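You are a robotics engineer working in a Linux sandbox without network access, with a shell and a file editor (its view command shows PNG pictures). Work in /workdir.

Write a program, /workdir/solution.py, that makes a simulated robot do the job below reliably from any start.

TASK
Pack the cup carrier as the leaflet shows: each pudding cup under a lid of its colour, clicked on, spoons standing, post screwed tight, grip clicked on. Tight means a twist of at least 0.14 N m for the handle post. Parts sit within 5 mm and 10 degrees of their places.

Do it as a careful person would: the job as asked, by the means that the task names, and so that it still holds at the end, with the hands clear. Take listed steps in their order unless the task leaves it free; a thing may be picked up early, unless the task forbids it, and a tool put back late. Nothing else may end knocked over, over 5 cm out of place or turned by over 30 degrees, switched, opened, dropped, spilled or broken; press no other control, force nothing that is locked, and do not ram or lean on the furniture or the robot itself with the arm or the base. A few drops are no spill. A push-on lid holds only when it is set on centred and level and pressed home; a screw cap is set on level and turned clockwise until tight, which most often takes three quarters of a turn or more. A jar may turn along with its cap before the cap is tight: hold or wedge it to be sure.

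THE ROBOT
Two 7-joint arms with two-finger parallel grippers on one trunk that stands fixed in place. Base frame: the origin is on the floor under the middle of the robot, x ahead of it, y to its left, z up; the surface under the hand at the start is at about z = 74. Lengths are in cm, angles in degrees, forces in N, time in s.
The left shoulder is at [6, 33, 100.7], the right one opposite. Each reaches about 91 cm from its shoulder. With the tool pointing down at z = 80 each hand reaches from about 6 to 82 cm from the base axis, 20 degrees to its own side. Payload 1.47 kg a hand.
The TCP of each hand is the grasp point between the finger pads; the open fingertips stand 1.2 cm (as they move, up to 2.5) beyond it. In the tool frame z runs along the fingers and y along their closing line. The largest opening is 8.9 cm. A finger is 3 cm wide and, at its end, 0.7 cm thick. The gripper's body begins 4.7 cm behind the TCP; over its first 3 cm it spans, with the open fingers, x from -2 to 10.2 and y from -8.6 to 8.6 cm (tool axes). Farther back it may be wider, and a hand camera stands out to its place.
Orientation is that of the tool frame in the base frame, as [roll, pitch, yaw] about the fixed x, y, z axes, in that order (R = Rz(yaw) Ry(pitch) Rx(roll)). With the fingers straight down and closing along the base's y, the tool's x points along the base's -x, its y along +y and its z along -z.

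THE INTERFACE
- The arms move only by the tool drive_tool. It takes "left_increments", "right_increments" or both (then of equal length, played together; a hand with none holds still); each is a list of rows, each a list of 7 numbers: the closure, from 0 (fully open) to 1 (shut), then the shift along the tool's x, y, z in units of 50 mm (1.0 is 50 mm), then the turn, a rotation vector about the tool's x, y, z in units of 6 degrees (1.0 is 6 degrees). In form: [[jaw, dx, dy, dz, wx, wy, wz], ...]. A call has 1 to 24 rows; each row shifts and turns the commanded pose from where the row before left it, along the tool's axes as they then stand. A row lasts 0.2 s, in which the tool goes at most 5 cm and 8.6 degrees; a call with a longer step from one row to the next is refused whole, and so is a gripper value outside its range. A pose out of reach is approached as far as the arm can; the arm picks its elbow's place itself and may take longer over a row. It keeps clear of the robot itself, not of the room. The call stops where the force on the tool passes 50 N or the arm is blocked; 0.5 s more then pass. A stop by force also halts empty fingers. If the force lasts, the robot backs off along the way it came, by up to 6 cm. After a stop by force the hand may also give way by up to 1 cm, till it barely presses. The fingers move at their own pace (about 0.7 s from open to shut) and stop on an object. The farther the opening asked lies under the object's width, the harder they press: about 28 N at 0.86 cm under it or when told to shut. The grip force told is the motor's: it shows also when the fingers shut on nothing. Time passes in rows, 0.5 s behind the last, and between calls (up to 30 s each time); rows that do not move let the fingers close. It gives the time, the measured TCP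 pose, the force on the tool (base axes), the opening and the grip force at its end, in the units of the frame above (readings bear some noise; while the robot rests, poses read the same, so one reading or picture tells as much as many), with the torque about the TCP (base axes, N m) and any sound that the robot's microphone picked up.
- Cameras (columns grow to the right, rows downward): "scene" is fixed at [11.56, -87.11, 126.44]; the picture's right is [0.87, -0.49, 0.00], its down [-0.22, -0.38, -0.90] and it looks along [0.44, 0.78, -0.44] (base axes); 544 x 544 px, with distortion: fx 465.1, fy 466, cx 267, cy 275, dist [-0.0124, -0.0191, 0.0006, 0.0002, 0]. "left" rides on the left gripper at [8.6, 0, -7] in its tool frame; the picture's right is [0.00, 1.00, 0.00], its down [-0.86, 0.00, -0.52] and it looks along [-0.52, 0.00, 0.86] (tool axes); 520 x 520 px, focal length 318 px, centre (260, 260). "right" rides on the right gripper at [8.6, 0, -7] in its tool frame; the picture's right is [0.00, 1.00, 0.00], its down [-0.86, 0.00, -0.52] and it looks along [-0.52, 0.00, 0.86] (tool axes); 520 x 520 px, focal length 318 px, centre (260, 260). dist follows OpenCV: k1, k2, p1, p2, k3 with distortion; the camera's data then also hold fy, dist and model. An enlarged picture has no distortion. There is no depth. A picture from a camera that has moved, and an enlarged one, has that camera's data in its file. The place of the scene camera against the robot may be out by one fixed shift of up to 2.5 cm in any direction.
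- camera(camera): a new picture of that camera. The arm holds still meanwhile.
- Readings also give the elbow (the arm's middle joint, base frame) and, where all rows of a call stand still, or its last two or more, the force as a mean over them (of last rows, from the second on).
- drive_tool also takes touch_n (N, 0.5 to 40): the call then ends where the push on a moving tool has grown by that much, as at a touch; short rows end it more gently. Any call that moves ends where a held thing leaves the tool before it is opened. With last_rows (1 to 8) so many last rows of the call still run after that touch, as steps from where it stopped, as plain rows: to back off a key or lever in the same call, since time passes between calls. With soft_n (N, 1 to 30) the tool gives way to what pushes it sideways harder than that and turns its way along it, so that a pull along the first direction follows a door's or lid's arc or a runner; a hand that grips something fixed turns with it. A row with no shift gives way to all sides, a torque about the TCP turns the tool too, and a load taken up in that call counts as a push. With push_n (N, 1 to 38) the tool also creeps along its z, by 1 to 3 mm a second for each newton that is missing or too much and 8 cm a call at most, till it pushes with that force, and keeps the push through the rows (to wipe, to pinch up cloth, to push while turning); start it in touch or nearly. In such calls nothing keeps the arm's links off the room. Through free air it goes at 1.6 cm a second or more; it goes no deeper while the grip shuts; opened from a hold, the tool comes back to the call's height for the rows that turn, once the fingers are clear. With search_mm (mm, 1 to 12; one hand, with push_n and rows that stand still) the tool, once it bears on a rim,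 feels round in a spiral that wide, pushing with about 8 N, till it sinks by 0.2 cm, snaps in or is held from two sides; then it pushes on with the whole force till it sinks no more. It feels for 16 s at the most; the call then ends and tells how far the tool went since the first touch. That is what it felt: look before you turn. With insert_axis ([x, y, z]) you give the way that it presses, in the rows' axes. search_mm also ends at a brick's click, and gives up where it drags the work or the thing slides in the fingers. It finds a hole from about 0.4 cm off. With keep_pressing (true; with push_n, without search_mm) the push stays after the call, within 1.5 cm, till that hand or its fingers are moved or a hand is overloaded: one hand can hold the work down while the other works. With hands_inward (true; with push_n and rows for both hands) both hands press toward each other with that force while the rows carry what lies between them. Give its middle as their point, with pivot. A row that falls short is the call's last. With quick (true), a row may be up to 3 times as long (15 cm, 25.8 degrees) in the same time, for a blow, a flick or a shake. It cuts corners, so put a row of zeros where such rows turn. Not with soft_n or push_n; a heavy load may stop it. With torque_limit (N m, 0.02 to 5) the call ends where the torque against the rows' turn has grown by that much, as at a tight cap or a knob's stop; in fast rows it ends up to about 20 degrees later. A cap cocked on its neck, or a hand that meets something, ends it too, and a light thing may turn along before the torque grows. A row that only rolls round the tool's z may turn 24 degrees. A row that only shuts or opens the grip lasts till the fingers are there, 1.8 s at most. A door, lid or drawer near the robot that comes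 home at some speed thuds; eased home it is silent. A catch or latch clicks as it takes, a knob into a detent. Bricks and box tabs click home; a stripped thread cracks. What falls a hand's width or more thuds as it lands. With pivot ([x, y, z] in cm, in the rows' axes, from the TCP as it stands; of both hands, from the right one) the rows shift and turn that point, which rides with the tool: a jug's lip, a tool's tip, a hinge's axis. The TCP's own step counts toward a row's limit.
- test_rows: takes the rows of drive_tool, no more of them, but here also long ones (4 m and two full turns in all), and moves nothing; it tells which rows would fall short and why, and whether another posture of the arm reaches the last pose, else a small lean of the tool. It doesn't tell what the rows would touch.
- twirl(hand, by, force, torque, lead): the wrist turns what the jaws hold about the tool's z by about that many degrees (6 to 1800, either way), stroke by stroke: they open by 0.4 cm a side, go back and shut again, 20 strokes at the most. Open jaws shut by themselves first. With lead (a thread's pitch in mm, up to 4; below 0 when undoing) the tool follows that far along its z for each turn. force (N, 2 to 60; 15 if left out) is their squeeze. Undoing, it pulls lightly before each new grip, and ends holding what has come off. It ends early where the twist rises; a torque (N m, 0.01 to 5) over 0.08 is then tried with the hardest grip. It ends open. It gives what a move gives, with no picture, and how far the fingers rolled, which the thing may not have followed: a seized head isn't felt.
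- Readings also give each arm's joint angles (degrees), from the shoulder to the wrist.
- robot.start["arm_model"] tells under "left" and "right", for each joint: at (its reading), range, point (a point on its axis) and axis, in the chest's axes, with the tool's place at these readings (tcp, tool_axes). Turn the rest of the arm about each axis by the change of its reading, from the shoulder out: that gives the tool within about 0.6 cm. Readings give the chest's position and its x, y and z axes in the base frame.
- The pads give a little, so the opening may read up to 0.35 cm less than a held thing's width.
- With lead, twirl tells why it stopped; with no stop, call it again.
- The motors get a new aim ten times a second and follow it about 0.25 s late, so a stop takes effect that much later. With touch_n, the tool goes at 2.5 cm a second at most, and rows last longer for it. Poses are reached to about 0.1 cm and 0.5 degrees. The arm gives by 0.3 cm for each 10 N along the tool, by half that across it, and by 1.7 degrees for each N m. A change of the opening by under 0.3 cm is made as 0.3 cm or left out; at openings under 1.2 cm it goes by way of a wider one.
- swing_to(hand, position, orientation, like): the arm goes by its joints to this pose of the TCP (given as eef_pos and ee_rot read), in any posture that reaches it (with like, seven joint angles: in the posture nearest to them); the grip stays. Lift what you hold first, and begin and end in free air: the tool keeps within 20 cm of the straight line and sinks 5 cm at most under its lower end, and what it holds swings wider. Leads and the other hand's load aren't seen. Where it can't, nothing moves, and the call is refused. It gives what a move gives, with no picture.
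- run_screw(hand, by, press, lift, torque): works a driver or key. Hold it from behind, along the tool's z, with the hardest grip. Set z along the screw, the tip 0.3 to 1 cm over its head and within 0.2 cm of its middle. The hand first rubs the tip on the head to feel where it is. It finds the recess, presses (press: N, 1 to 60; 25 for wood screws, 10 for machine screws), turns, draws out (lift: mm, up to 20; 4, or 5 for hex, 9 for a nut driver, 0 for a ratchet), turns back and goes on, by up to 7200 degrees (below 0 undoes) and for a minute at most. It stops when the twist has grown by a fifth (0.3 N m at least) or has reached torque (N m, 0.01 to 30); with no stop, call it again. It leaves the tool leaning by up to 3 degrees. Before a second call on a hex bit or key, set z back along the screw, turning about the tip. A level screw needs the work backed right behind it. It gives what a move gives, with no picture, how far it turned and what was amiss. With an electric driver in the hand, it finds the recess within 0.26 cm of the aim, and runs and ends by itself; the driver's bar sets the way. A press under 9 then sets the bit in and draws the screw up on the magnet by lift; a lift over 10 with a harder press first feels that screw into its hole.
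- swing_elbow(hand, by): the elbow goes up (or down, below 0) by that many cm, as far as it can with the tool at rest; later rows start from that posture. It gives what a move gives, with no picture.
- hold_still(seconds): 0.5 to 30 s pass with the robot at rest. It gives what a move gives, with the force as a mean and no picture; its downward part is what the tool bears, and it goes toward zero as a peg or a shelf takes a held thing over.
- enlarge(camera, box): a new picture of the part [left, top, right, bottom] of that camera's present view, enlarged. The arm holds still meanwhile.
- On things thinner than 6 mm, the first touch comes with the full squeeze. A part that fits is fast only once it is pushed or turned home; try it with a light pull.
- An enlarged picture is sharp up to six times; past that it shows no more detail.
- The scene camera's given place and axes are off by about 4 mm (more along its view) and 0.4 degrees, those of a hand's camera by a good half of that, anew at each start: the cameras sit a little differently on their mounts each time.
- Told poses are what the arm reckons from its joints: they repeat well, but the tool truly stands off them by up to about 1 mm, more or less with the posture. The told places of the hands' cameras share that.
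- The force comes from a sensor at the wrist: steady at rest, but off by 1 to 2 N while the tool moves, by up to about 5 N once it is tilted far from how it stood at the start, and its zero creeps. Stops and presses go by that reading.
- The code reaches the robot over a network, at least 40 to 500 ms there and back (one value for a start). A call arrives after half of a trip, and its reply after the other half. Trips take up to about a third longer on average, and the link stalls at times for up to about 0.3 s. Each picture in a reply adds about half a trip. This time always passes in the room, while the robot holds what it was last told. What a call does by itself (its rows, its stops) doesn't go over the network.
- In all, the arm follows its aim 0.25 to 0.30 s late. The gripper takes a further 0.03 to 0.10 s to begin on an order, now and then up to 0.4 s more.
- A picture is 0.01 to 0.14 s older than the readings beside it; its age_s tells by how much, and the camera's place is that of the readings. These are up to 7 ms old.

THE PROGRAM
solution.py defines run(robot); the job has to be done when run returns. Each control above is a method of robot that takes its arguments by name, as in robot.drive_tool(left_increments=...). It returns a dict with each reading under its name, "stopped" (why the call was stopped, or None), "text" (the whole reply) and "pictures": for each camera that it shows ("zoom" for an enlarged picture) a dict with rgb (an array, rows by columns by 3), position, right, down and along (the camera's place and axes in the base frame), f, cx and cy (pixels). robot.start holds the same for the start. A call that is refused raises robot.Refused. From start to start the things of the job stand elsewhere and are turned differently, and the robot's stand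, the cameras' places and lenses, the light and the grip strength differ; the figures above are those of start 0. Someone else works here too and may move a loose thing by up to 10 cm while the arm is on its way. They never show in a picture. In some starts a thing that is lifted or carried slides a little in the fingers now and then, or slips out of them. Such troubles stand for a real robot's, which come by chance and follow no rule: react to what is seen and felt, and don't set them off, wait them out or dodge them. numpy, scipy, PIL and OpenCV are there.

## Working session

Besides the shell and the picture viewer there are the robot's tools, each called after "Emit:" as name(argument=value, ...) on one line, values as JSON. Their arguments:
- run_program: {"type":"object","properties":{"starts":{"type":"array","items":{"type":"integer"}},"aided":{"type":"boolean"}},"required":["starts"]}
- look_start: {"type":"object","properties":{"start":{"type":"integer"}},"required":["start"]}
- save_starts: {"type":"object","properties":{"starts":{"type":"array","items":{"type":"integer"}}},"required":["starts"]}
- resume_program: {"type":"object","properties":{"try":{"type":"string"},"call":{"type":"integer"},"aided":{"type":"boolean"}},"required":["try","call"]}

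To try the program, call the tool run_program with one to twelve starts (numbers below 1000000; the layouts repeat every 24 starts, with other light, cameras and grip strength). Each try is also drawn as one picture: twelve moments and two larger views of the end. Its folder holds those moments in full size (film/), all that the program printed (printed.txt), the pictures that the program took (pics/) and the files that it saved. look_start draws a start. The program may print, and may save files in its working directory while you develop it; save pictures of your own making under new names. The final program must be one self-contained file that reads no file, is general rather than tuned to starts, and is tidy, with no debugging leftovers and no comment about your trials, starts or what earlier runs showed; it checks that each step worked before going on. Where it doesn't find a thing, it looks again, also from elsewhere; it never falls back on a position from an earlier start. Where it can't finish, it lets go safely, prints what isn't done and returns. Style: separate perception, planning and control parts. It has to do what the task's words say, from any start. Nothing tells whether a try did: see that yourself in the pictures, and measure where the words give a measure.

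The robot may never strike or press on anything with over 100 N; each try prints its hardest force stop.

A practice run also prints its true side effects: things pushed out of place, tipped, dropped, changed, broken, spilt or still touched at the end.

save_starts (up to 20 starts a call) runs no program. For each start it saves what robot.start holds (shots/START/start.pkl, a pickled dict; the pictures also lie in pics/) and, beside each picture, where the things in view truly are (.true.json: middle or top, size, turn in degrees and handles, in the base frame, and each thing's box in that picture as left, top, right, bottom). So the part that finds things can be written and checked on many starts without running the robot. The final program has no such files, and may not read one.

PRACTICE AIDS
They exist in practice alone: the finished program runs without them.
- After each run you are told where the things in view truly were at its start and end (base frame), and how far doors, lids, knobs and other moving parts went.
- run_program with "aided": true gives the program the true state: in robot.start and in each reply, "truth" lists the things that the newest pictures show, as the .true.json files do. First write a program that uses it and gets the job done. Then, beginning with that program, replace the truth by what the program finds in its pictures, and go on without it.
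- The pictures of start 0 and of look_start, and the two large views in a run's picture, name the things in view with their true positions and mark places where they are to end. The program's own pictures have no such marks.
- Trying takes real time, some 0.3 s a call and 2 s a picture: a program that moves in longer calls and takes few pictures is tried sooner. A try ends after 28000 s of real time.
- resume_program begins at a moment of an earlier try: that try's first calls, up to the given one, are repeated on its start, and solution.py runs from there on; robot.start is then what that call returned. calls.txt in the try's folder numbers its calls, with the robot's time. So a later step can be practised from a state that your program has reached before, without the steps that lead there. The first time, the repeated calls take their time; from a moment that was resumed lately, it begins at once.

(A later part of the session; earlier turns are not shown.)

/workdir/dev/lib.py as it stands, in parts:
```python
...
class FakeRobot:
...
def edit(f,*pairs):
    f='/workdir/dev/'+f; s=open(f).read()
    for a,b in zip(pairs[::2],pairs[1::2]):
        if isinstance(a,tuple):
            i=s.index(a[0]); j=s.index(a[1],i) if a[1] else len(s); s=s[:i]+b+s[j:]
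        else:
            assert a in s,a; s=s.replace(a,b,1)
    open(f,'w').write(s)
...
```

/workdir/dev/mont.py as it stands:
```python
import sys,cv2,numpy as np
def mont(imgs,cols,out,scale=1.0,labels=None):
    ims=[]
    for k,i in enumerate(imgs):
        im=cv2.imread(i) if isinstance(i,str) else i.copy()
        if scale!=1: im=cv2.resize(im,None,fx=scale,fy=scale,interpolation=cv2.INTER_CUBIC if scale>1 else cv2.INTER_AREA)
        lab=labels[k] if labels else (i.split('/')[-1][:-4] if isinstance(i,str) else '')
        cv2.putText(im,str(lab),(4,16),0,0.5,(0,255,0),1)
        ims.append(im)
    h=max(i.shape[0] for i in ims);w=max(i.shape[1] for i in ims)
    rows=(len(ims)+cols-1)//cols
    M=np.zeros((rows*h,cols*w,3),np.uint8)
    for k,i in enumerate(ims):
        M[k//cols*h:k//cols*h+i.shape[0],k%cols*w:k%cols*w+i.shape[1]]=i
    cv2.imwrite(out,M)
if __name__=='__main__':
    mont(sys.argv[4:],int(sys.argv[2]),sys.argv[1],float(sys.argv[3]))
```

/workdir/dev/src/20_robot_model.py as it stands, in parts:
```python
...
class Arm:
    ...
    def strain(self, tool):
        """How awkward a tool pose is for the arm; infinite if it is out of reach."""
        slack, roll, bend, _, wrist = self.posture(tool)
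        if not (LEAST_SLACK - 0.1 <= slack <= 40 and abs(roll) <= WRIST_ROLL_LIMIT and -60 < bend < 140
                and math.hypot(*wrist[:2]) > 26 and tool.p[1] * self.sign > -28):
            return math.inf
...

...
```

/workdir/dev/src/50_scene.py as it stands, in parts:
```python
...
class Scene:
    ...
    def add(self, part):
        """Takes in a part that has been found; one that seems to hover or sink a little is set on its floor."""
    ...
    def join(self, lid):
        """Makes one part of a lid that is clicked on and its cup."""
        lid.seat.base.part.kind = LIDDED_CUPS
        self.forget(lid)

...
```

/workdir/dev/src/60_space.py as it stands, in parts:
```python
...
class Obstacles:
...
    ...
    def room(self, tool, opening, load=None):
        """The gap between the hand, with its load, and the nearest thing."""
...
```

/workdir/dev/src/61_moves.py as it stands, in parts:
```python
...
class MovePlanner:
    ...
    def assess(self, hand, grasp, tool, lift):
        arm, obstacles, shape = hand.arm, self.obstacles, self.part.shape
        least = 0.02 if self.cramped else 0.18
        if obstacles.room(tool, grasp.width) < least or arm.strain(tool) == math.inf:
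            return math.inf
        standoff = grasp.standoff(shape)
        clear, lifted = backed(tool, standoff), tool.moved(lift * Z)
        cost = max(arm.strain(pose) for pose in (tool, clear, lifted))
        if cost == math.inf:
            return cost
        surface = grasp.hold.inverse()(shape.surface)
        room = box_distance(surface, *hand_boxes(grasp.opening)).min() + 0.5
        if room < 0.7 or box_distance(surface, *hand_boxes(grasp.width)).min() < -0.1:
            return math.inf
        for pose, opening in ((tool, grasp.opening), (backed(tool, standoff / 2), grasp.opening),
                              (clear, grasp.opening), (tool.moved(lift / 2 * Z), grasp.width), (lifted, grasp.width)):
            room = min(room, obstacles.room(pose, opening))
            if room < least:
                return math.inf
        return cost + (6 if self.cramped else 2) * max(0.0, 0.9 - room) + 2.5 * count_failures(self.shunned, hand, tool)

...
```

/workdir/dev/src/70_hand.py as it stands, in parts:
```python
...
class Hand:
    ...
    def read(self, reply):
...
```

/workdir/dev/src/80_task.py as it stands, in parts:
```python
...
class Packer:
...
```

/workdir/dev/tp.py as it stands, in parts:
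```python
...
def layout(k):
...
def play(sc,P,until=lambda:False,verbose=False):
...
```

```bash
cd /workdir/dev; cat src/20_robot* src/60_space* src/31_things*; cat build.sh; cat tp.py
```

```text
# ======================================================================================
# Model of the robot
# ======================================================================================

MAX_OPENING = 8.89
WRIST_ROLL_LIMIT = 155.0
LEAST_SLACK = 0.8  # of the arm's full stretch


def fingertip(opening):
    """How far the fingertips stand beyond the TCP; the fingers swing on a linkage."""
    return math.sqrt(5.5 ** 2 - (opening / 2 - 0.9) ** 2) - 2.98


@lru_cache(maxsize=None)
def hand_boxes(opening):
    """The hand as (low, high) corners of boxes in the tool frame; the first four are the finger ends."""
    half, tip = opening / 2, fingertip(opening)
    boxes = []
    for width, thick, back, front in ((1.5, 0.75, 1.3, 0.0), (1.5, 1.2, 3.2, 1.3), (1.7, 2.4, 4.8, 3.2),
                                      (1.7, 4.2, 9.0, 4.8)):
        boxes.append(((-width, half, tip - back), (width, half + thick, tip - front)))
        boxes.append(((-width, -half - thick, tip - back), (width, -half, tip - front)))
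    boxes += [((-2.6, -5.4, -9.0), (2.6, 5.4, -4.7)), ((-3.9, -5.4, -14.0), (3.9, 5.4, -9.0)),
              ((-5.0, -5.0, -30.0), (5.0, 5.0, -14.0)), ((-5.8, -2.0, -12.0), (-2.5, 2.0, -6.6)),
              ((3.0, -2.2, -13.0), (11.2, 2.2, -5.9))]
    boxes = np.array(boxes)
    return boxes[:, 0], boxes[:, 1]


def box_corners(low, high):
    picks = np.array(list(itertools.product((0, 1), repeat=3)))
    return low[:, None] + picks * (high - low)[:, None]


Posture = namedtuple("Posture", "slack roll bend elbow wrist")


class Arm:
    """Reach of one arm with its elbow up."""

    def __init__(self, side, start):
        model = start["arm_model"][side]
        points, axes = np.array(model["point"]), np.array(model["axis"])
        tcp, tool_z = np.array(model["tcp"]), np.array(model["tool_axes"])[2]
        self.sign = 1 if side == "left" else -1
        self.shoulder = points[1] + np.array(start["chest position"])
        self.upper = np.linalg.norm(points[3] - points[1])
        self.fore = np.linalg.norm(points[4] - points[3])
        self.crank = math.radians(min(angle_between(s * axes[4], points[4] - points[3]) for s in (1, -1)))
        self.length = (tcp - points[5]) @ tool_z
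        self.offset = np.linalg.norm(tcp - points[5] - self.length * tool_z)
        self.swivel_sign, self.roll_sign = np.sign(axes[0, 2]), -np.sign(axes[6] @ tool_z)

    def azimuth(self, tool):
        return bearing(tool.p - self.length * tool.axis - self.shoulder)

    def posture(self, tool):
        """Spare reach, roll and bend of the wrist, and the places of elbow and wrist for a tool pose."""
        z = tool.axis
        flange = tool.p - self.length * z
        outward = across = unit(cross(z, cross(Z, flange - self.shoulder)))
        for _ in range(4):
            wrist = flange - self.offset * across
            span = wrist - self.shoulder
            distance, ahead = np.linalg.norm(span), unit(flat(span))
            cosine = (self.fore ** 2 + distance ** 2 - self.upper ** 2) / (2 * self.fore * distance)
            slope = math.asin(span[2] / distance) - math.acos(min(1.0, max(-1.0, cosine)))
            forearm = ahead * math.cos(slope - self.crank) + Z * math.sin(slope - self.crank)
            aside = forearm - z * (forearm @ z)
            sign = 1.0 if aside @ outward >= 0 else -1.0
            across = unit(sign * aside + 0.15 * outward)
        roll = math.degrees(math.atan2(-cross(across, tool.R[:, 0]) @ z, across @ tool.R[:, 0]))
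        elbow = wrist - self.fore * (ahead * math.cos(slope) + Z * math.sin(slope))
        return Posture(self.upper + self.fore - distance, roll, sign * angle_between(forearm, z), elbow, wrist)

    def joints(self, tool):
        """About the joint angles of that posture."""
        _, roll, bend, elbow, wrist = self.posture(tool)
        upper, ahead = elbow - self.shoulder, unit(flat(wrist - self.shoulder))
        return [self.swivel_sign * bearing(ahead), bearing((upper[2], upper @ ahead)) - 10, 0.0,
                angle_between(upper, wrist - elbow) + 23, 0.0, bend, self.roll_sign * roll]

    def strain(self, tool):
        """How awkward a tool pose is for the arm; infinite if it is out of reach."""
        slack, roll, bend, _, wrist = self.posture(tool)
        if not (LEAST_SLACK - 0.1 <= slack <= 40 and abs(roll) <= WRIST_ROLL_LIMIT and -60 < bend < 140
                and math.hypot(*wrist[:2]) > 26 and tool.p[1] * self.sign > -28):
            return math.inf
        return 0.25 * max(0.0, 3 - slack) + 0.6 * (roll / WRIST_ROLL_LIMIT) ** 4 + 0.06 * max(0.0, 30 - abs(bend))

    def pulled_in(self, tool):
        """The tool pose, drawn toward the shoulder as far as it takes to be within reach."""
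        for _ in range(4):
            short = LEAST_SLACK - self.posture(tool).slack
            if short <= 0.02:
                break
            tool = tool.moved(-1.1 * short * toward(self.azimuth(tool)))
        return tool

    def unwound_heading(self, tool, roll=None):
        """The tool's heading, with as many full turns as the wrist's roll stands for."""
        roll = self.posture(tool).roll if roll is None else roll
        near = self.azimuth(tool) + roll
        return near + wrap(heading_and_lean(tool)[0] - near)

    def sweep(self, a, b, step=1.5, roll=None):
        """Poses on the straight way from a to b; the wrist rolls the way round that its joint allows."""
        heading_a, heading_b = self.unwound_heading(a, roll), self.unwound_heading(b)
        if a.apart(b)[1] < 20:
            heading_b = heading_a + wrap(heading_b - heading_a)
        lean_a, lean_b = heading_and_lean(a)[1], heading_and_lean(b)[1]
        turning = abs(heading_b - heading_a) + np.linalg.norm(lean_b - lean_a)
        count = max(1, math.ceil(max(np.linalg.norm(b.p - a.p) / step, turning / 4.0)))
        return [tool_pose(a.p + t * (b.p - a.p), heading_a + t * (heading_b - heading_a),
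                          lean_a + t * (lean_b - lean_a)) for t in np.arange(1, count + 1) / count]
# ======================================================================================
# Planning: free space, routes and viewpoints
# ======================================================================================


class Load(namedtuple("Load", "part pose grasp")):
    """A part in the fingers, with its pose in the tool frame."""

    @property
    def points(self):
        surface = self.part.shape.surface
        return self.pose(surface[::1 + len(surface) // 150])


@lru_cache(maxsize=None)
def padded_hand(opening):
    """Boxes of the fingers and of the rest of the hand, the larger for being less exactly known."""
    low, high = hand_boxes(opening)
    padding = np.array([0.0] * 4 + [0.2] * 4 + [0.5] * 5)[:, None]
    low, high = low - padding, high + padding
    return [(low[:8], high[:8]), (low[8:], high[8:])], box_corners(low, high).reshape(-1, 3)


class Obstacles:
    """The scene, but for some parts, as a cloud of points over the board and the table."""

    FAR = 2.0  # larger gaps are not told apart

    def __init__(self, scene, *but):
        self.scene = scene
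        corners = box_corners(scene.board_low[None], scene.board_high[None])[0][[1, 3, 7, 5]] - 0.15 * Z
        rim = np.concatenate([np.linspace(a, b, 160) for a, b in zip(corners, np.roll(corners, 1, 0))])
        self.points = np.concatenate([scene.board(rim)] + [pose(shape.surface) for shape, pose in scene.things(*but)])
        self.tree = cKDTree(self.points)

    def headroom(self, points):
        """How high the lowest of some points is over the board or the table."""
        scene = self.scene
        local = scene.board.inverse()(points)
        over_board = ((local > scene.board_low - 0.2) & (local < scene.board_high + 0.2))[:, :2].all(1)
        return (local[:, 2] + np.where(over_board, 0.0, BOARD_THICKNESS)).min()

    def gap(self, points):
        return min(self.FAR, self.tree.query(points, distance_upper_bound=self.FAR)[0].min())

    def room(self, tool, opening, load=None):
        """The gap between the hand, with its load, and the nearest thing."""
        groups, corners = padded_hand(round(opening, 1))
        if self.headroom(tool(corners)) < 0.05:
            return -1.0
        room = self.gap(tool(load.points)) if load else self.FAR
        local = (self.points - tool.p) @ tool.R
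        local = local[local[:, 2] < groups[0][1][:, 2].max() + self.FAR]
        for low, high in groups:
            near = local[((local > low.min(0) - self.FAR) & (local < high.max(0) + self.FAR)).all(1)]
            if len(near):
                room = min(room, box_distance(near, low, high).min())
        return room

    def hides(self, eye, point, spare):
        """Whether something stands on a line of sight, leaving aside its last stretch."""
        line = np.linspace(point + spare * unit(eye - point), eye, 30)
        return self.gap(line) < 0.8


def plan_route(arm, obstacles, start, roll, goal, opening, load):
    """Legs of poses that lead the hand to a goal, up and over whatever is in the way; None if there are none."""
    ends = [(end.p, min(obstacles.room(end, opening, load) - 0.25, 1.2)) for end in (start, goal)]
    outline_points = np.concatenate([padded_hand(round(opening, 1))[1]] + ([load.points] if load else []))

    def raised(tool, level):
        return tool.moved(max(0.0, level - tool(outline_points)[:, 2].min()) * Z)

    def is_clear(leg, roomy):
        for tool in leg:
            wanted = min([roomy] + [room + 0.15 * max(0.0, np.linalg.norm(tool.p - p) - 3) for p, room in ends])
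            if obstacles.room(tool, opening, load) < wanted:
                return False
        return True

    if start.apart(goal)[0] < 9 and start.apart(goal)[1] < 20 and is_clear(arm.sweep(start, goal, roll=roll), 1.2):
        return [arm.sweep(start, goal, roll=roll)]
    for height, bulge in sorted(itertools.product((3, 5.5, *range(8, 36, 3)), (0, 8, 16)), key=sum):
        a, b = (raised(end, obstacles.scene.board_level + height) for end in (start, goal))
        across = arm.sweep(a, b, roll=roll)
        across = [tool.moved(-bulge * math.sin(math.pi * (i + 1) / len(across)) * X) for i, tool in enumerate(across)]
        up, across, down = ([arm.pulled_in(tool) for tool in leg]
                            for leg in (arm.sweep(start, a), across, arm.sweep(b, goal)))
        if is_clear(across, 1.2) and is_clear(up + down, 0.1):
            return [up, across, down]
    return None


def count_failures(shunned, hand, tool):
    """How often a hand has failed at about this pose."""
    return sum(other is hand and np.less(tool.apart(pose), (3, 25)).all() for other, pose in shunned)


def plan_viewpoint(hands, obstacles, point, directions, distance, shunned):
    """A hand and a tool pose from which its camera sees a point, from about one of these directions; or None."""
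    options = []
    for (rank, hand), heading, lean, dip, farther in itertools.product(
            enumerate(hands), ANY_TURN, (-75, -60, -45, -31, -15, 0, 12, 24), (-0.35, -0.1, 0.15), (0, 4, 8)):
        tool = hand.camera.aimed(point, heading, lean, distance + farther, dip)
        eye = tool(hand.camera.mount.p)
        options.append((min(angle_between(eye - point, direction) for direction in directions) / 6 + 1.2 * rank
                        + 0.15 * farther + abs(dip + 0.1) + max(0, -lean - 31, lean) / 30, hand, tool, eye))
    best = (math.inf, None)
    for cost, hand, tool, eye in sorted(options, key=lambda option: option[0]):
        if cost >= best[0]:
            break
        cost += hand.arm.strain(tool)
        if cost < best[0] and obstacles.room(tool, MAX_OPENING) > 1.5:
            cost += 4 * obstacles.hides(eye, point, 3.5) + 8 * count_failures(shunned, hand, tool)
            best = min(best, (cost, (hand, tool)), key=lambda pair: pair[0])
    return best[1]


def plan_sighting(hand, obstacles, tool, mark):
    """A pose near a tool pose from which the camera shows a mark beside the load; or None."""
    load = hand.load
    shows = hand.camera.field(load.grasp.width, load.part.shape, load.pose)
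    heading = heading_and_lean(tool)[0]
    options = []
    for rise, aside, side in itertools.product((0, 2, 4, 7, 10), (0, 2.5, 5, 7.5), range(0, 360, 45)):
        if aside or not side:
            pose = tool.moved(rise * Z + aside * toward(heading + side))
            options.append((0.04 * (rise + aside) - shows(pose.inverse()(mark)).mean(), pose))
    for _, pose in sorted(options, key=lambda option: option[0]):
        if hand.arm.strain(pose) < math.inf and obstacles.room(pose, load.grasp.width, load) > 0.7:
            return pose
    return None


BOARD_THICKNESS = 1.6
PLATE_TOP, RING_TOP, SOCKET_TOP, STUD_TOP = 0.8, 2.8, 3.2, 2.4
PLATE_HALF = np.array([8.77, 13.47])
RINGS = [(x, y) for x in (4.5, -4.5) for y in (8.0, 0.0, -8.0)]
SOCKETS = [(7.29, -4.0), (0.0, -12.2), (-7.29, -4.0), (7.29, 4.0), (-7.29, 4.0), (0.0, 12.2)]
CARRIER = Shape(block((*-PLATE_HALF, 0), (*PLATE_HALF, PLATE_TOP)),
                *[lathe((2.7, PLATE_TOP), (2.7, RING_TOP), at=at) for at in RINGS],
                *[lathe((0.85, PLATE_TOP), (0.85, SOCKET_TOP), at=at, sides=12) for at in SOCKETS],
                lathe((0.3, PLATE_TOP), (0.3, STUD_TOP), sides=8))
CUP = Shape(lathe((1.99, 0), (2.45, 4.85)), lathe((2.56, 4.85), (2.56, 5.02)))
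LID = Shape(lathe((2.77, 0), (2.77, 1.08)), lathe((2.3, 1.08), (2.02, 1.58)))
LID_ON_CUP, GRIP_ON_POST = 4.42, 10.11  # heights of their feet once they are clicked on
LIDDED_CUP = Shape(lathe((1.99, 0), (2.41, LID_ON_CUP)), *[solid + LID_ON_CUP * Z for solid in LID.solids])
SPOON = Shape(lathe((0.4, 0), (0.4, 8.1), sides=12), bowl(1.1, 1.6, 9.5, -0.15, 0.3))
POST = Shape(lathe((0.9, 0), (0.9, 7.7)), lathe((1.29, 7.7), (1.29, 9.65)), lathe((0.6, 9.65), (0.6, 11.62)))
GRIP = Shape(lathe((1.22, 0), (1.22, 1.4)), block((-1.25, -3.8, 1.4), (1.25, 3.8, 3.03), 0.45))
HOLDER = Shape(lathe((0.85, 0), (0.85, 2.4), sides=12))  # where a spoon or the post stands at first
LEAFLET = Shape(block((0.0, -21.0, 0.0), (0.5, 21.0, 29.7)))
LEAFLET_LEAN, LEAFLET_FOOT = 29.5, 0.5
LEAFLET_DISCS = [(0.0, y, z) for z in (7.9, 4.85) for y in (-12.4, -15.1, -17.8)]  # in the order of RINGS

LABEL_HALF_WIDTH = 62.0  # degrees round a cup
SPOON_NECK, SPOON_BOWL = 7.7, 9.5  # heights

# How the fingers may take a part: across which width, at which height and from which sides, and the
# bites: how far that point lies behind the fingertips and off the pads' middle, and what that costs.
Pinch = namedtuple("Pinch", "width height sides bites")
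ANY_TURN = tuple(range(0, 360, 15))
LOW_BITES = [(depth, offset, 2.5 * (0.7 - depth) + 0.4 * abs(offset))
             for depth in (0.7, 0.55, 0.4) for offset in (0.0, 0.8, -0.8)]
DEEP_BITES = [(2.2, 0.0, 0.0), (1.4, 0.0, 0.3), (1.2, 0.6, 0.5), (1.2, -0.6, 0.5)]
CORNER_BITES = [(0.55, 0.0, 1.5), (0.55, 0.9, 1.5), (0.55, -0.9, 1.5)]
TIP_BITES = [(0.28, 0.0, 1.5), (0.15, 1.2, 2.0), (0.15, -1.2, 2.0)]

# A kind of part: its shape, how it may rest besides standing, the turns that leave it the same,
# how deep it enters its seat, and its pinches.
Kind = namedtuple("Kind", "name shape rests turns entry pinches")
CUPS = Kind("cup", CUP, [turn(84 * Y), turn(180 * Y)], (0,), RING_TOP - PLATE_TOP,
            [Pinch(5.1, 4.93, ANY_TURN, DEEP_BITES), Pinch(4.25, 0.9, ANY_TURN, CORNER_BITES)])
LIDDED_CUPS = CUPS._replace(shape=LIDDED_CUP, pinches=[Pinch(5.55, LID_ON_CUP + 0.55, ANY_TURN, DEEP_BITES)])
LIDS = Kind("lid", LID, [turn(22 * Y), turn(180 * Y)], ANY_TURN, 0.6,
            [Pinch(5.55, 0.9, ANY_TURN, LOW_BITES), Pinch(5.55, 0.4, ANY_TURN, CORNER_BITES)])
SPOONS = Kind("spoon", SPOON, [turn(90 * Y), turn(90 * Y) @ turn(180 * Z)], (0,), SOCKET_TOP - PLATE_TOP,
              [Pinch(0.8, SPOON_NECK, (90, 270), [(0.7, 0.0, 0.0)]),
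               Pinch(2.2, SPOON_BOWL, (0, 180), [(0.9, 0.0, 0.3)])]
              + [Pinch(0.8, height, range(0, 360, 45), TIP_BITES) for height in (6.5, 5.5, 4.5, 3.5, 2.5)])
POSTS = Kind("post", POST, [turn(87 * Y)], ANY_TURN, STUD_TOP - PLATE_TOP,
             [Pinch(2.55, 8.7, ANY_TURN, [(1.7, 0.0, 0.0), (1.0, 0.0, 0.3), (0.7, 0.8, 0.6), (0.7, -0.8, 0.6)])])
GRIPS = Kind("grip", GRIP, [turn(90 * Y), turn(180 * Y)], (0, 180), 1.5,
             [Pinch(2.5, 2.2, (90, 270), [(1.0, 0.0, 0.0), (0.7, 0.0, 0.3)]), Pinch(7.6, 2.0, (0, 180), CORNER_BITES),
              Pinch(7.6, 2.2, (0, 180), [(1.0, 0.0, 0.8), (0.7, 0.0, 1.0), (0.6, 0.8, 1.2), (0.6, -0.8, 1.2)])])
STEPS = (CUPS, LIDS, SPOONS, POSTS, GRIPS)
FLAVOURS = ("pink", "yellow", "brown")
KINDS_OF_COLOUR = {**{colour: (CUPS, LIDS) for colour in FLAVOURS}, "teal": (SPOONS,)}
#!/bin/bash
# build.sh [final]
cd /workdir; python3 - "$1" <<'P'
import glob,sys
s='\n\n\n'.join(open(f).read().strip('\n') for f in sorted(glob.glob('dev/src/*.py')))+'\n'
if sys.argv[1]!='final': s+=open('dev/debug.py').read()
open('solution.py','w').write(s); compile(s,'solution.py','exec')
P
"""offline planner test on the true layouts"""
from lib import *
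import json
def layout(k):
    T={}
    for f in glob.glob(f'/workdir/shots/{k}/pics/*.true.json'):
        for t in json.load(open(f))['things']: T[(t['name'],tuple(np.round(t['centre'],0)))]=t
    T=list(T.values()); sp=np.array([t['centre'] for t in T if 'spoon' in t['name']])
    C=np.array([sp[0,0]-9,sp[:,1].min()-15.5,75.6]); sc=Scene(upright(C)); sc.board_low[:2]=-17.4,-39.9; sc.board_high[:2]=15.35,39.9
    sc.leaflet=Pose(C+(20,-3,-1.1),turn(29.5*Y)); sc.seats=seats_for('brown yellow pink yellow pink brown'.split())
    for t in T:
        col,*_,n=t['name'].split(); K=dict(cup=CUPS,lid=LIDS,spoon=SPOONS)[n]; c=np.array(t['centre']); R=turn((t['yaw']+90)*Z)
        if t['tilt']>3:
            l=c-C; out=max([(l[0]-15.35,X),(-17.4-l[0],-X),(l[1]-39.9,Y),(-39.9-l[1],-Y)],key=lambda p:p[0])[1]
            R=turn(cross(Z,out)*t['tilt'])@R
        p=Part(K,col,Pose(c-R@K.shape.middle,R),t['tilt']<=3)
        if p.standing: p.pose.p[2]=75.6
        else: p.pose.p[2]+=74-K.shape.lowest(p.pose)
        sc.parts.append(p)
    sc.parts.append(Part(POSTS,None,upright(C+(9,-20,0)),True))
    g=Part(GRIPS,None,Pose(C+(19,-33,-.35),turn(15*Z)@turn(90*Y)),False) if k in(4,10,13) else Part(GRIPS,None,upright(C+(0,-31.5,0),30),True)
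    if not any(contact(g,p) for p in sc.parts): sc.parts.append(g)
    sc.rack=[upright(s.pose.p) for s in sc.loose(SPOONS)]; sc.holders=sc.rack+[upright(C+(9,-20,0))]
    return sc
def play(sc,P,until=lambda:False,verbose=False):
    out=[]; n=0
    while sc.undone() and not until() and n<45:
        K=sc.undone()[0].kind
        if not sc.strays() and not any(s.takes(p) for p in sc.loose() for s in sc.undone() if s.kind is K):
            s=sc.undone()[0]; p=Part(K,s.colour or ('teal' if K is SPOONS else None),sc.seat_pose(s),True); sc.parts.append(p); sc.fill(s,p)
            if K is LIDS: sc.join(p)
            continue
        t=time.time(); m=plan_move(sc,P.hands,[]); t=time.time()-t; n+=1
        if not m: out.append('FAIL %s %.0fs'%([(str(p),p.middle.round().tolist(),round(p.pose.tilt)) for p in (sc.strays() or sc.loose(sc.undone()[0].kind))],t)); break
        if isinstance(m,Slide): out.append('slide %s l%d %.0fs'%(m.shift.round(),heading_and_lean(m.tool)[1][1],t)); m.part.pose=m.part.pose.moved(m.shift); m.part.is_hemmed_in=False; continue
        m.part.is_hemmed_in=False
        K=m.part.kind; a,b=m.part.pose@m.grasp.hold,m.goal.pose@m.grasp.hold; la,lb=(heading_and_lean(x)[1][1] for x in (a,b))
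        ob=Obstacles(sc,m.part); ld=Load(m.part,m.grasp.hold.inverse(),m.grasp)
        r=plan_route(m.hand.arm,ob,a.moved((K.entry+1.5)*Z),None,b.moved((m.goal.entry+1.5)*Z),m.grasp.width,ld)
        r2=plan_route(m.hand.arm,Obstacles(sc),tool_pose((38,45*m.hand.arm.sign,104),0),None,backed(a,m.grasp.standoff(K.shape)),m.grasp.opening,None)
        if verbose or not m.goal.seat or max(abs(la),abs(lb))>25 or t>8 or not r or not r2: out.append('%s%s%s %d/%d%s%s%s%s'%(m.hand.side[0].upper(),K.name,'' if m.goal.seat else '>stop%d'%m.goal.pose.tilt,la,lb,'!' if m.grasp.opening-max(1.5,m.grasp.width)<.6 else '',' %.0fs'%t if t>8 else '','' if r else ' NOROUTE','' if r2 else ' NOAPPROACH'))
        if m.hand is not P.hands[0]: P.hands.reverse()
        sc.unseat(m.part); m.part.pose=comes_to_rest(sc,K,m.goal.pose); m.part.standing=m.part.pose.tilt<1; m.part.stops+=not m.goal.seat
        if m.goal.seat and not (K is SPOONS and m.grasp.height<7):
            sc.fill(m.goal.seat,m.part)
            if K is LIDS: sc.join(m.part)
    return n,out
if __name__=='__main__':
  for k in map(int,sys.argv[1:]):
    sc=layout(k); P=Packer(FakeRobot(k)); T0=time.time(); n,out=play(sc,P)
    print(k,'%d moves %.0fs'%(n,time.time()-T0),', '.join(out),flush=True)
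```

```bash
cd /workdir/dev; python3 - <<'P'
from tp import *
import cProfile,pstats
sc=layout(3); Pk=Packer(FakeRobot(3))
pr=cProfile.Profile(); pr.enable(); print(play(sc,Pk)); pr.disable()
pstats.Stats(pr).sort_stats('cumtime').print_stats(22)
P
```

```text
(24, ['Lcup>stop0 11/-72', 'Lcup>stop84 -29/-29 8s', 'Lcup>stop0 5/-77', 'Rlid>stop29 -18/-18 9s', 'Lspoon>stop0 -11/-11 39s', 'Lspoon -23/-23 25s'])
         31804348 function calls (31501940 primitive calls) in 111.547 seconds

   Ordered by: cumulative time
   List reduced from 230 to 22 due to restriction <22>

   ncalls  tottime  percall  cumtime  percall filename:lineno(function)
        1    0.004    0.004  111.566  111.566 /workdir/dev/tp.py:25(play)
       24    0.027    0.001  109.856    4.577 /workdir/dev/src/61_moves.py:292(plan_move)
       24    0.002    0.000  109.819    4.576 /workdir/dev/src/61_moves.py:226(plan_to_seat)
    78/64    0.104    0.001  109.416    1.710 /workdir/dev/src/61_moves.py:195(plan)
    78/64    1.364    0.017  109.211    1.706 /workdir/dev/src/61_moves.py:130(best_move)
   126071    0.856    0.000   84.693    0.001 /workdir/dev/src/61_moves.py:75(station_cost)
    88321    0.236    0.000   81.971    0.001 /workdir/dev/src/61_moves.py:83(assess)
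   108963   30.598    0.000   72.907    0.001 /workdir/dev/src/60_space.py:46(room)
  2055128   37.215    0.000   37.215    0.000 {method 'reduce' of 'numpy.ufunc' objects}
   155417    5.320    0.000   22.090    0.000 /workdir/dev/src/10_geometry.py:111(box_distance)
2522/1789    0.036    0.000   20.863    0.012 /workdir/dev/src/61_moves.py:116(best_goal)
   297582    0.171    0.000   19.408    0.000 {method 'all' of 'numpy.ndarray' objects}
    16/13    0.001    0.000   17.620    1.355 /workdir/dev/src/61_moves.py:204(leads_on)
   437336    0.213    0.000   10.413    0.000 {method 'max' of 'numpy.ndarray' objects}
   274058    2.351    0.000    8.975    0.000 /workdir/dev/src/61_moves.py:110(estimates)
   746070    5.637    0.000    8.887    0.000 /workdir/dev/src/61_moves.py:23(lean_cost)
       78    4.194    0.054    8.335    0.107 /workdir/dev/src/61_moves.py:29(grasps_of)
    44909    2.968    0.000    5.920    0.000 /workdir/dev/src/20_robot_model.py:58(posture)
    40943    0.151    0.000    5.602    0.000 /workdir/dev/src/20_robot_model.py:84(strain)
```

```bash
cd /workdir/dev; cat lib.py | head -80; cat debug.py
```

```text
import glob,sys,pickle,time,os
sys.path.insert(0,'/workdir/dev')
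from mont import mont
for _f in sorted(glob.glob('/workdir/dev/src/*.py')): exec(compile(open(_f).read(),_f,'exec'))
np.set_printoptions(suppress=True,precision=2,linewidth=170)
from tools import loadpic
def draw(view,items,scale=2,crop=None,free=False):
    im=cv2.resize(view.raw[:,:,::-1],None,fx=scale,fy=scale,interpolation=cv2.INTER_CUBIC)
    if free:
        cs,_=cv2.findContours(cv2.resize(view.free.astype('u1'),None,fx=scale,fy=scale,interpolation=0),1,1); cv2.drawContours(im,cs,-1,(255,128,0),1)
    for m,p in items:
        if (p.p-view.pose.p)@view.pose.axis<3: continue
        for u,v in view.project(p(m.edges(p,view)[0])):
            if abs(u)+abs(v)<3000: cv2.circle(im,(int(((u+.5)*scale-.5)*16),int(((v+.5)*scale-.5)*16)),11,(0,255,0) if m.tint!='teal' else (0,0,255),-1,16,4)
    if crop is not None:
        P,r=crop; u,v=(view.project(P)*scale).astype(int); r=int(r*scale); im=cv2.copyMakeBorder(im,r,r,r,r,0); u=np.clip(u,0,int(520*scale));v=np.clip(v,0,int(520*scale)); im=im[v:v+2*r,u:u+2*r]
    return im
class FakeRobot:
    class Refused(Exception): pass
    def __init__(s,k): s.start=pickle.load(open('/workdir/shots/%d/start.pkl'%k,'rb'))
def _load(f):
    out=[]
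    if os.path.exists(f):
        with open(f,'rb') as o:
            while True:
                try: out.append(pickle.load(o))
                except Exception: break
    return out
class Run:
    def __init__(s,name):
        s.dir=sorted(glob.glob('/workdir/runs/'+name))[-1]; s.name=s.dir.split('/')[-1]; s.calls=_load(s.dir+'/calls.pkl'); s.start=s.calls[0]; s.snaps=_load(s.dir+'/snaps.pkl')
        for c,p in s.start['pictures'].items(): p['rgb']=cv2.imread('%s/pics/000_%s.png'%(s.dir,c))[:,:,::-1].copy()
        s.packer=Packer(s); s.hands={h.side:h for h in s.packer.hands}
    def view(s,n):
        name,k,r=s.calls[n]; side=k['camera']; h=s.hands[side]
        h.read(next((c[2] for c in s.calls[n:0:-1] if c[0]!='camera' and side+'_eef_pos' in c[2]),s.start))
        pic=dict(r['pictures'][side]); pic['rgb']=cv2.imread(picfile(s.dir,n))[:,:,::-1].copy()
        v=View(pic,h.camera,h.pose,round(h.opening,1)); v.n=n; return v
    def shots(s,a=1,b=9999): return [n for n,c in enumerate(s.calls) if n and c[0]=='camera' and a<=n<=b]
    def truth(s,n,part,pose=None):
        T=[t for t in s.calls[n][2].get('truth') or [] if t['name'].split()[-1]==part.kind.name]; m=(pose or part.pose)(part.shape.middle)
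        t=min(T,key=lambda t:np.linalg.norm(m-t['centre'])) if T else None
        return t if t and np.linalg.norm(m-t['centre'])<3 else None
    def restore(s,snap):
        name,n,st,args=snap; P=lambda x:x and Pose(x[:3],turn(x[3:])); sc=Scene(P(st['carrier'])); sc.board=P(st['board']); sc.board_low,sc.board_high=st['low'].copy(),st['high'].copy(); sc.leaflet=P(st['leaflet'])
        sc.holders=[P(h) for h in st['holders']]; sc.rack=sc.holders[:st['rack']]; sc.seats=seats_for(st['pattern']) if st['pattern'] else []
        for side,c in st['cams'].items(): s.hands[side].camera.correction=P(c)
        for k,c,p,standing,seat,lr in st['parts']:
            part=Part(LIDDED_CUPS if k=='lidded' else next(K for K in STEPS if K.name==k),c,P(p),standing); part.label_read=lr; sc.parts.append(part)
            if seat is not None: sc.fill(sc.seats[seat],part)
        def dec(x):
            t=x[0]
            return s.view(x[1]) if t=='view' else Load(dec(x[1]),P(x[2]),Grasp(P(x[3][0]),*x[3][1:])) if t=='load' else sc.parts[x[1]] if t=='part' else sc if t=='scene' else s.hands[x[1]] if t=='hand' else P(x[1]) if t=='pose' else [dec(y) for y in x[1]] if t=='list' else x[1]
        s.scene=s.packer.scene=sc; return [dec(a) for a in args]
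    def find(s,name,n=None): return [x for x in s.snaps if x[0]==name and (n is None or x[1]==n)]

def fileview(d,n,hands,opening=8.89):
    f=picfile('/workdir/runs/'+d,n); h=hands['left' if 'left' in f else 'right']; v=View(loadpic(f),h.camera,None,opening); v.tool=v.told@h.camera.mount.inverse(); v.n=n; return v

def picfile(d,n):
    """the picture of call n"""
    cams=[int(l.split()[0]) for l in open(d+'/calls.txt') if l.split()[-1] in('camera','enlarge')]
    return sorted(glob.glob(d+'/pics/*.png'),key=lambda f:int(f.split('/')[-1].split('_')[0]))[3+cams.index(n)]
def edit(f,*pairs):
    f='/workdir/dev/'+f; s=open(f).read()
    for a,b in zip(pairs[::2],pairs[1::2]):
        if isinstance(a,tuple):
            i=s.index(a[0]); j=s.index(a[1],i) if a[1] else len(s); s=s[:i]+b+s[j:]
        else:
            assert a in s,a; s=s.replace(a,b,1)
    open(f,'w').write(s)
def old(k):
    d=pickle.load(open('/workdir/runs/008_start%d/data.pkl'%k,'rb')); c=pickle.load(open('/workdir/dev/calib.pkl','rb'))[k]; H={h.side:h for h in Packer(FakeRobot(k)).hands}
    H['left'].camera.set_error(c[2]); H['right'].camera.set_error(c[3]); V=[View(s['pic'],H[s['side']].camera,Pose(s['p'],s['R']),round(s['w'],1)) for s in d['shots']]
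    sc=Scene(Pose(c[0],c[1])); return sc,[V[i] for i in (0,1,2,6,7,8)]

# ---- development harness (not part of the final file)
import pickle as _pk, sys as _sys, time as _time, traceback as _tb, re as _re
np.set_printoptions(suppress=True,precision=2,linewidth=200)
class _Rec:
    def __init__(s,robot):
        s._r=robot; s.start=robot.start; s.Refused=robot.Refused; s.n=0; s.truth=None; s.clock=0
        s._f=None if ('replay' in _G) else open('calls.pkl','wb')
        if s._f: _pk.dump({**robot.start,'pictures':{c:{a:b for a,b in p.items() if a!='rgb'} for c,p in robot.start['pictures'].items()}},s._f)
    def __getattr__(s,name):
        def call(**k):
            r=getattr(s._r,name)(**k); s.n+=1
            if r.get('truth') and 'pictures' in r and r['pictures']: s.truth=r['truth']
            s.clock=r.get('clock',s.clock)
            if s._f:
                q={a:b for a,b in r.items() if a in('pictures','stopped','clock') or a.startswith(('left_','right_')) or a=='truth' and name=='camera'}; q['text']='\n'.join(l for l in r['text'].split('\n') if not l.startswith(('left_','right_','chest','clock','truth','  ','{','[')))[:600]
                if q.get('pictures'): q['pictures']={c:{a:b for a,b in p.items() if a!='rgb'} for c,p in q['pictures'].items()}
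                _pk.dump((name,{a:(np.float16(b) if 'incr' in a else b) for a,b in k.items()},q),s._f); s._f.flush()
            if name not in('camera','test_rows'):
                t=[l for l in r['text'].split('\n') if l.startswith(('heard','stopped','fingers','row')) or 'reach' in l or 'short' in l]
                t=[l for l in t if 'as much as was asked' not in l]
                if t: _log('    !',' | '.join(t)[:230])
            return r
        return call
_G={}
def _log(*a):
    if 'f' in _G: print('%4d'%_G['r'].n,*a,file=_G['f'],flush=True)
def _true(part,pose):
    T=_G['r'].truth
    if not T: return ''
    m=pose(part.shape.middle); c=[t for t in T if t['name'].split()[-1]==part.kind.name]
    if not c: return ''
    t=min(c,key=lambda t:np.linalg.norm(m-t['centre']))
    if np.linalg.norm(m-t['centre'])>4: return ' [no truth]'
    return ' [err %s tilt %d yawerr %d]'%((m-t['centre']).round(2),t['tilt'],wrap(pose.yaw-t['yaw']-90))
def _P(part): return '%s%s t%.0f y%.0f s%.2f%s'%(part,part.middle.round(1),part.pose.tilt,part.pose.yaw,part.score,'' if part.standing else ' LYING')
def _wrap(owner,name,after):
    f=owner[name] if isinstance(owner,dict) else getattr(owner,name)
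    def g(*a,**k):
        t=_time.process_time(); pre=[getattr(x,'pose',None) for x in a]; r=f(*a,**k); after(r,_time.process_time()-t,pre,*a,**k); return r
    owner.__setitem__(name,g) if isinstance(owner,dict) else setattr(owner,name,g)
def _mv(m,t,pre,*a):
    if not m: return _log('PLAN none %.0fs'%t)
    if isinstance(m,Slide): return _log('PLAN slide',_P(m.part),m.hand.side,m.shift.round(1),'%.0fs'%t)
    a,b=m.part.pose@m.grasp.hold,m.goal.pose@m.grasp.hold; h=lambda T:'h%.0f l%.0f'%(heading_and_lean(T)[0],heading_and_lean(T)[1][1])
    _log('PLAN',_P(m.part),m.hand.side,'w%.1f/%.1f c%.1f'%m.grasp[1:4],h(a),'->',m.goal.seat or 'stop %s t%.0f'%(m.goal.pose.p.round(0),m.goal.pose.tilt),h(b),'%.0fs clock %d'%(t,_G['r'].clock))
_g=globals()
_wrap(_g,'plan_move',_mv)
_wrap(_g,'track',lambda r,t,pre,sc,p,*a:_log('  track',_P(p),'moved',(p.pose.p-pre[1].p).round(2),'' if r else 'FAILED',_true(p,p.pose)))
def _ll(r,t,pre,load,view):
    e=Evidence(Model(load.part.shape,load.part.colour),[view]); c=load.part.shape.middle
    if r is None: return _log('  load NOT SEEN')
    _log('  load shift',(r(c)-load.pose(c)).round(2),'rot',turn_of(r.R@load.pose.R.T).round(1),'s%.2f n%d'%e.match(view.tool@r,1.5),_true(load.part,view.tool@r))
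_wrap(_g,'locate_load',_ll)
_wrap(_g,'track_carrier',lambda r,t,pre,sc,v,h=None:_log('  carrier',*((r.p.round(2),'y%.1f'%r.yaw,'s%.2f n%d'%Evidence(CARRIER_MODEL,v,sc.things(h)[1:]).match(r,1.5)) if r else ('LOST',))))
_wrap(_g,'calibrate',lambda r,t,pre,v,c:_log('calibrated',r.p,'y%.1f'%r.yaw,*[(c.correction.p.round(2),turn_of(c.correction.R).round(2)) for c in dict.fromkeys(x.camera for x in v)]))
_wrap(_g,'read_label',lambda r,t,pre,sc,c,v:len(v)==1 and _log('  label y%.0f'%c.pose.yaw,_true(c,c.pose)))
_wrap(Hand,'feel_to',lambda r,t,pre,h,g,*a:_log('  feel short %.2f lateral'%r,(h.pose.p-g.p)[:2].round(2),'F',h.force))
def _sv(r,t,pre,s,*a):
    sc=s.scene; _log('SURVEY',[sum(p.kind is K for p in sc.parts) for K in STEPS],'seated',sum(bool(p.seat) for p in sc.parts),'%.0fs'%t,'; '.join(_P(p) for p in sc.parts if not p.seat and (not p.standing or p.kind is GRIPS)))
_wrap(Packer,'survey',_sv)
_wrap(Hand,'untwist',lambda r,t,pre,h:_log('  untwist',h.side,'-> %.0f'%h.twist))
_wrap(Hand,'can_follow',lambda r,t,pre,h,p:r or _log('  cannot follow',h.side,'twist %.0f'%h.twist))
_wrap(Packer,'press_home',lambda r,t,pre,s,p:_log('  press_home',r))
_wrap(Packer,'finish',lambda r,t,pre,s,p,c:_log('  finish',r,'off',(p.pose.p-s.scene.seat_pose(p.seat).p).round(2)))
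_wrap(Scene,'forget',lambda r,t,pre,s,p:_sys._getframe(2).f_code.co_name!='join' and _log('  forget',_P(p)))
def _pp(p): return None if p is None else tuple(p.p.tolist()+turn_of(p.R).tolist())
def _state():
    P=_G['packer']; sc=P.scene
    return dict(carrier=_pp(sc.carrier),board=_pp(sc.board),low=sc.board_low.copy(),high=sc.board_high.copy(),leaflet=_pp(sc.leaflet),holders=[_pp(h) for h in sc.holders],rack=len(sc.rack),
        pattern=[s.colour for s in sc.seats[:6]],cams={h.side:_pp(h.camera.correction) for h in P.hands},first=P.hands[0].side,
        parts=[('lidded' if p.kind is LIDDED_CUPS else p.kind.name,p.colour,_pp(p.pose),p.standing,sc.seats.index(p.seat) if p.seat else None,p.label_read) for p in sc.parts])
def _enc(x):
    if isinstance(x,View): return ('view',x.n)
    if isinstance(x,Load): return ('load',_enc(x.part),_pp(x.pose),(_pp(x.grasp.hold),)+tuple(x.grasp[1:]))
    if isinstance(x,Part): return ('part',_G['packer'].scene.parts.index(x))
    if isinstance(x,Scene): return ('scene',)
    if isinstance(x,Hand): return ('hand',x.side)
    if isinstance(x,Pose): return ('pose',_pp(x))
    if isinstance(x,(list,tuple)): return ('list',[_enc(y) for y in x])
    return ('raw',x)
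def _snap(name):
    f=_g[name]
    def g(*a,**k):
        if _G['r']._f:
            try:
                with open('snaps.pkl','ab') as o: _pk.dump((name,_G['r'].n,_state(),[_enc(x) for x in a]),o)
            except Exception as e: _log('snap failed',name,repr(e))
        return f(*a,**k)
    _g[name]=g
for _n in ('track','locate_load','track_carrier','read_label','update_parts','plan_move','calibrate','find_parts','drop_missing','find_board','plan_put_down','find_again'): _snap(_n)
_look=Hand.look
def _l(s): v=_look(s); v.n=_G['r'].n; return v
Hand.look=_l
_init=Packer.__init__
def _i(s,robot): _G['packer']=s; _init(s,robot)
Packer.__init__=_i
_run=run
def run(robot,log='log.txt'):
    _G['r']=_Rec(robot); _G['f']=open(log,'w'); out=_sys.stdout; t=_time.time()
    class Tee:
        def write(s,x):
            if x.strip(): _log('PRINT',x.strip())
            if x.startswith(('Stopped','The carrier','While')): out.write(x[:200]+'\n')
        def flush(s): pass
    _sys.stdout=Tee()
    try: _run(_G['r'])
    except Exception:
        _log('CRASH',_tb.format_exc()); out.write('crash '+_tb.format_exc()[-200:])
        if ('replay' in _G): raise
    finally:
        _sys.stdout=out; _G['r']._f and _G['r']._f.close(); _log('END clock',_G['r'].clock,'real %.0f cpu %.0f'%(_time.time()-t,_time.process_time()))
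```

```bash
cd /workdir/dev; sed -n 95,114p src/10_geometry.py; python3 - <<'P'
from tp import *
sc=layout(3); print(len(Obstacles(sc).points))
P
cat td.py
```

```text
def upright(p, yaw=0.0):
    return Pose(p, turn(yaw * Z))


def tool_pose(p, heading, lean=(0.0, 0.0, 0.0)):
    """Tool pose from its heading (the side its camera is on) and its lean off the vertical."""
    return Pose(p, turn(heading * Z) @ turn(lean) @ POINTING_DOWN)


def heading_and_lean(tool):
    lean = swing(-Z, tool.axis)
    heading = bearing(turn(-lean) @ tool.R[:, 0])
    return heading, turn(-heading * Z) @ lean


def box_distance(points, low, high):
    """Signed distance of each point to the nearest of some axis-aligned boxes."""
    over = np.abs(points[:, None] - (low + high) / 2) - (high - low) / 2
    return (np.linalg.norm(np.maximum(over, 0), axis=2) + np.minimum(over.max(2), 0)).min(1)
13586
"""offline planner test with dropped parts: td.py CASE..."""
from tp import *
def upto(k,nseats):
    sc=layout(k); P=Packer(FakeRobot(k))
    for s in sc.seats[:nseats]:
        c=[p for p in sc.loose() if s.takes(p)]; c.sort(key=lambda p:p.middle[1])
        p=c[0] if c else Part(s.kind,s.colour or ('teal' if s.kind is SPOONS else None),None,True)
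        if not c: sc.parts.append(p)
        p.pose=sc.seat_pose(s); p.standing=True; sc.fill(s,p)
        if s.kind is LIDS: sc.join(p)
    return sc,P
def drop(sc,K,xy,floor,R,colour=None):
    c=[p for p in sc.loose(K) if any(s.takes(p) for s in sc.undone())]
    p=c[0] if c else Part(K,next(s for s in sc.undone() if s.kind is K).colour or ('teal' if K is SPOONS else None),None,False)
    if not c: sc.parts.append(p)
    q=Pose((0,0,0),R); p.pose=q.moved(sc.carrier((*xy,floor))-flat(q(K.shape.middle))-K.shape.lowest(q)*Z); p.standing=False
    for o in sc.loose():
        if o is not p and contact(p,o)>0: sc.forget(o)
    return p
L=lambda yaw,t=90:turn(yaw*Z)@turn(t*Y)
CASES=dict(
 cup3=(3,5,CUPS,(19.3,29.7),-1.6,L(-8,84)), cup3b=(3,5,CUPS,(19.3,24),-1.6,L(90,84)), cup3c=(3,5,CUPS,(19.3,24),-1.6,L(180,84)),
 cupon=(2,2,CUPS,(-3,-4),2.8,L(40,84)), cupinv=(2,2,CUPS,(-3,22),0,L(40,180)),
 lid4=(8,8,LIDS,(0.1,4.7),0.8,L(0,0)), lid4b=(2,8,LIDS,(0,-4.1),0.8,L(0,0)), lidtop=(2,7,LIDS,(-1,-4),5.82,L(0,0)), lidinv=(2,7,LIDS,(-3,22),0,L(0,180)),
 lidinvtop=(2,7,LIDS,(-4.5,-4),5.82,L(0,180)), lidedge=(2,7,LIDS,(0,-8),0.8,L(0,85)), lidlean=(2,7,LIDS,(-9.5,0),0,L(180,55)),
 sp4=(4,14,SPOONS,(7.0,25.8),0,L(90)), spfree=(2,14,SPOONS,(-4,24),0,L(30)), spfree2=(0,14,SPOONS,(-4,24),0,L(200)), spx=(7,14,SPOONS,(0.8,4.0),0.8,L(180)),
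 spy=(7,14,SPOONS,(0.9,-4),0.8,L(90)), sptop=(7,14,SPOONS,(-1,4),6.8,L(40)), spside=(2,14,SPOONS,(-10.2,2),0,L(90)), spback=(2,14,SPOONS,(12,0),0,L(90)),
 post=(2,18,POSTS,(0,-25),0,L(30,87)), post2=(0,18,POSTS,(5,-22),0,L(200,87)), posttop=(2,18,POSTS,(-3,-4),6.8,L(70,87)),
 gripinv=(2,19,GRIPS,(0,-25),0,L(30,180)), griptop=(2,19,GRIPS,(-4,-4),6.8,L(10,90)),
)
for name in sys.argv[1:]:
    k,n,K,xy,fl,R=CASES[name]; sc,P=upto(k,n); p=drop(sc,K,xy,fl,R); T0=time.time()
    n,out=play(sc,P,lambda:p.seat or p not in sc.parts,True)
    print(name,'%d moves %.0fs'%(n,time.time()-T0),', '.join(out),flush=True)
```

```bash
cd /workdir/dev; python3 - <<'P'
from lib import *
edit('src/10_geometry.py',('    over = np.abs(points[:, None] - (low + high) / 2)',None),'''    over = np.abs(points.T.copy()[:, None] - (low + high).T[..., None] / 2) - (high - low).T[..., None] / 2
    return (np.sqrt((np.maximum(over, 0) ** 2).sum(0)) + np.minimum(over.max(0), 0)).min(0)


def within(points, low, high):
    """Those of the points that lie in an axis-aligned box."""
    for axis in (2, 0, 1):
        points = points[(points[:, axis] > low[axis]) & (points[:, axis] < high[axis])]
    return points
''')
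edit('src/60_space.py','''        local = local[local[:, 2] < groups[0][1][:, 2].max() + self.FAR]
''','','''local[((local > low.min(0) - self.FAR) & (local < high.max(0) + self.FAR)).all(1)]''','within(local, low.min(0) - self.FAR, high.max(0) + self.FAR)')
edit('src/61_moves.py','if obstacles.room(tool, grasp.width) < least or arm.strain(tool) == math.inf:','if arm.strain(tool) == math.inf or obstacles.room(tool, grasp.width) < least:')
P
python3 - <<'P'
from tp import *
import cProfile,pstats
sc=layout(3); Pk=Packer(FakeRobot(3))
pr=cProfile.Profile(); pr.enable(); print(play(sc,Pk)); pr.disable()
pstats.Stats(pr).sort_stats('cumtime').print_stats(18)
P
```

```text
(24, ['Lcup>stop0 11/-72', 'Lcup>stop84 -29/-29', 'Lcup>stop0 5/-77', 'Rlid>stop29 -18/-18', 'Lspoon>stop0 -11/-11 16s', 'Lspoon -23/-23 10s'])
         34513478 function calls (34211070 primitive calls) in 59.152 seconds

   Ordered by: cumulative time
   List reduced from 233 to 18 due to restriction <18>

   ncalls  tottime  percall  cumtime  percall filename:lineno(function)
        1    0.005    0.005   59.195   59.195 /workdir/dev/tp.py:25(play)
       24    0.025    0.001   57.544    2.398 /workdir/dev/src/61_moves.py:292(plan_move)
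       24    0.002    0.000   57.509    2.396 /workdir/dev/src/61_moves.py:226(plan_to_seat)
    78/64    0.108    0.001   57.092    0.892 /workdir/dev/src/61_moves.py:195(plan)
    78/64    1.404    0.018   56.879    0.889 /workdir/dev/src/61_moves.py:130(best_move)
   126071    0.773    0.000   32.031    0.000 /workdir/dev/src/61_moves.py:75(station_cost)
    88321    0.205    0.000   29.458    0.000 /workdir/dev/src/61_moves.py:83(assess)
    39839    3.957    0.000   15.203    0.000 /workdir/dev/src/60_space.py:46(room)
   109156    7.015    0.000   13.902    0.000 /workdir/dev/src/20_robot_model.py:58(posture)
   105190    0.256    0.000   13.700    0.000 /workdir/dev/src/20_robot_model.py:84(strain)
2522/1789    0.032    0.000   12.148    0.007 /workdir/dev/src/61_moves.py:116(best_goal)
    16/13    0.001    0.000   11.010    0.847 /workdir/dev/src/61_moves.py:204(leads_on)
   274058    2.354    0.000    9.065    0.000 /workdir/dev/src/61_moves.py:110(estimates)
   746070    5.667    0.000    8.987    0.000 /workdir/dev/src/61_moves.py:23(lean_cost)
       78    4.249    0.054    8.472    0.109 /workdir/dev/src/61_moves.py:29(grasps_of)
    77226    7.399    0.000    7.399    0.000 /workdir/dev/src/10_geometry.py:117(within)
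```

```bash
cd /workdir/dev; cat > chk.py <<'P'
"""static checks: undefined / unused globals, attributes never defined, long lines"""
import ast,glob,builtins,re,symtable,collections
s='\n\n\n'.join(open(f).read().strip('\n') for f in sorted(glob.glob('/workdir/dev/src/*.py')))+'\n'
top=symtable.symtable(s,'s','exec'); defined={x.get_name() for x in top.get_symbols() if x.is_assigned() or x.is_imported() or x.is_namespace()}
used=set()
def walk(t):
    for x in t.get_symbols():
        if x.is_referenced() and (x.is_global() or t is top): used.add(x.get_name())
        if t.get_type()=='function' and x.is_local() and not x.is_referenced() and not x.get_name().startswith(('_','.')) and x.get_name()!='self' and not any(c for c in t.get_children() if x.get_name() in c.get_identifiers()): print('unused local',t.get_name(),x.get_name())
    for c in t.get_children(): walk(c)
walk(top)
print('undefined',sorted(used-defined-set(dir(builtins)))); print('unused',sorted(defined-used))
T=ast.parse(s); attrs=collections.Counter(n.attr for n in ast.walk(T) if isinstance(n,ast.Attribute) and isinstance(n.ctx,ast.Load))
for c in ast.walk(T):
    if isinstance(c,ast.ClassDef):
        for f in c.body:
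            if isinstance(f,ast.FunctionDef) and not f.name.startswith('__') and not attrs[f.name]: print('unused method',c.name,f.name)
print('long',[i+1 for i,l in enumerate(s.split('\n')) if len(l)>120],'lines',s.count('\n'))
P
python3 chk.py; ./build.sh
```

```text
unused local lathe at
unused local lathe angles
unused local depth eye
unused local outline eye
unused local match tolerance
unused local carrier_model taken
unused local misfit pose
unused local loose kind
unused local things but
unused local explain_blob spot
unused local account_for image
unused local sharp_spots light
unused local plan_route bulge
unused local lambda goal
unused local lambda goal
unused local seat_goals scene
unused local seat_goals part
unused local free_spots ys
unused local way_out keep_off
unused local plan_to_seat scene
unused local plan_to_seat hands
unused local plan_to_seat seats
unused local plan_to_seat shunned
unused local plan_clearing footprint
unused local look_at elevation
unused local overview hand
unused local overview columns
unused local get_bearings ahead
unused local views_of_carrier ahead
unused local survey known
unused local survey ahead
unused local slide start
undefined []
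unused ['STEPS', 'TIP_BITES', 'run']
long [] lines 2351
```

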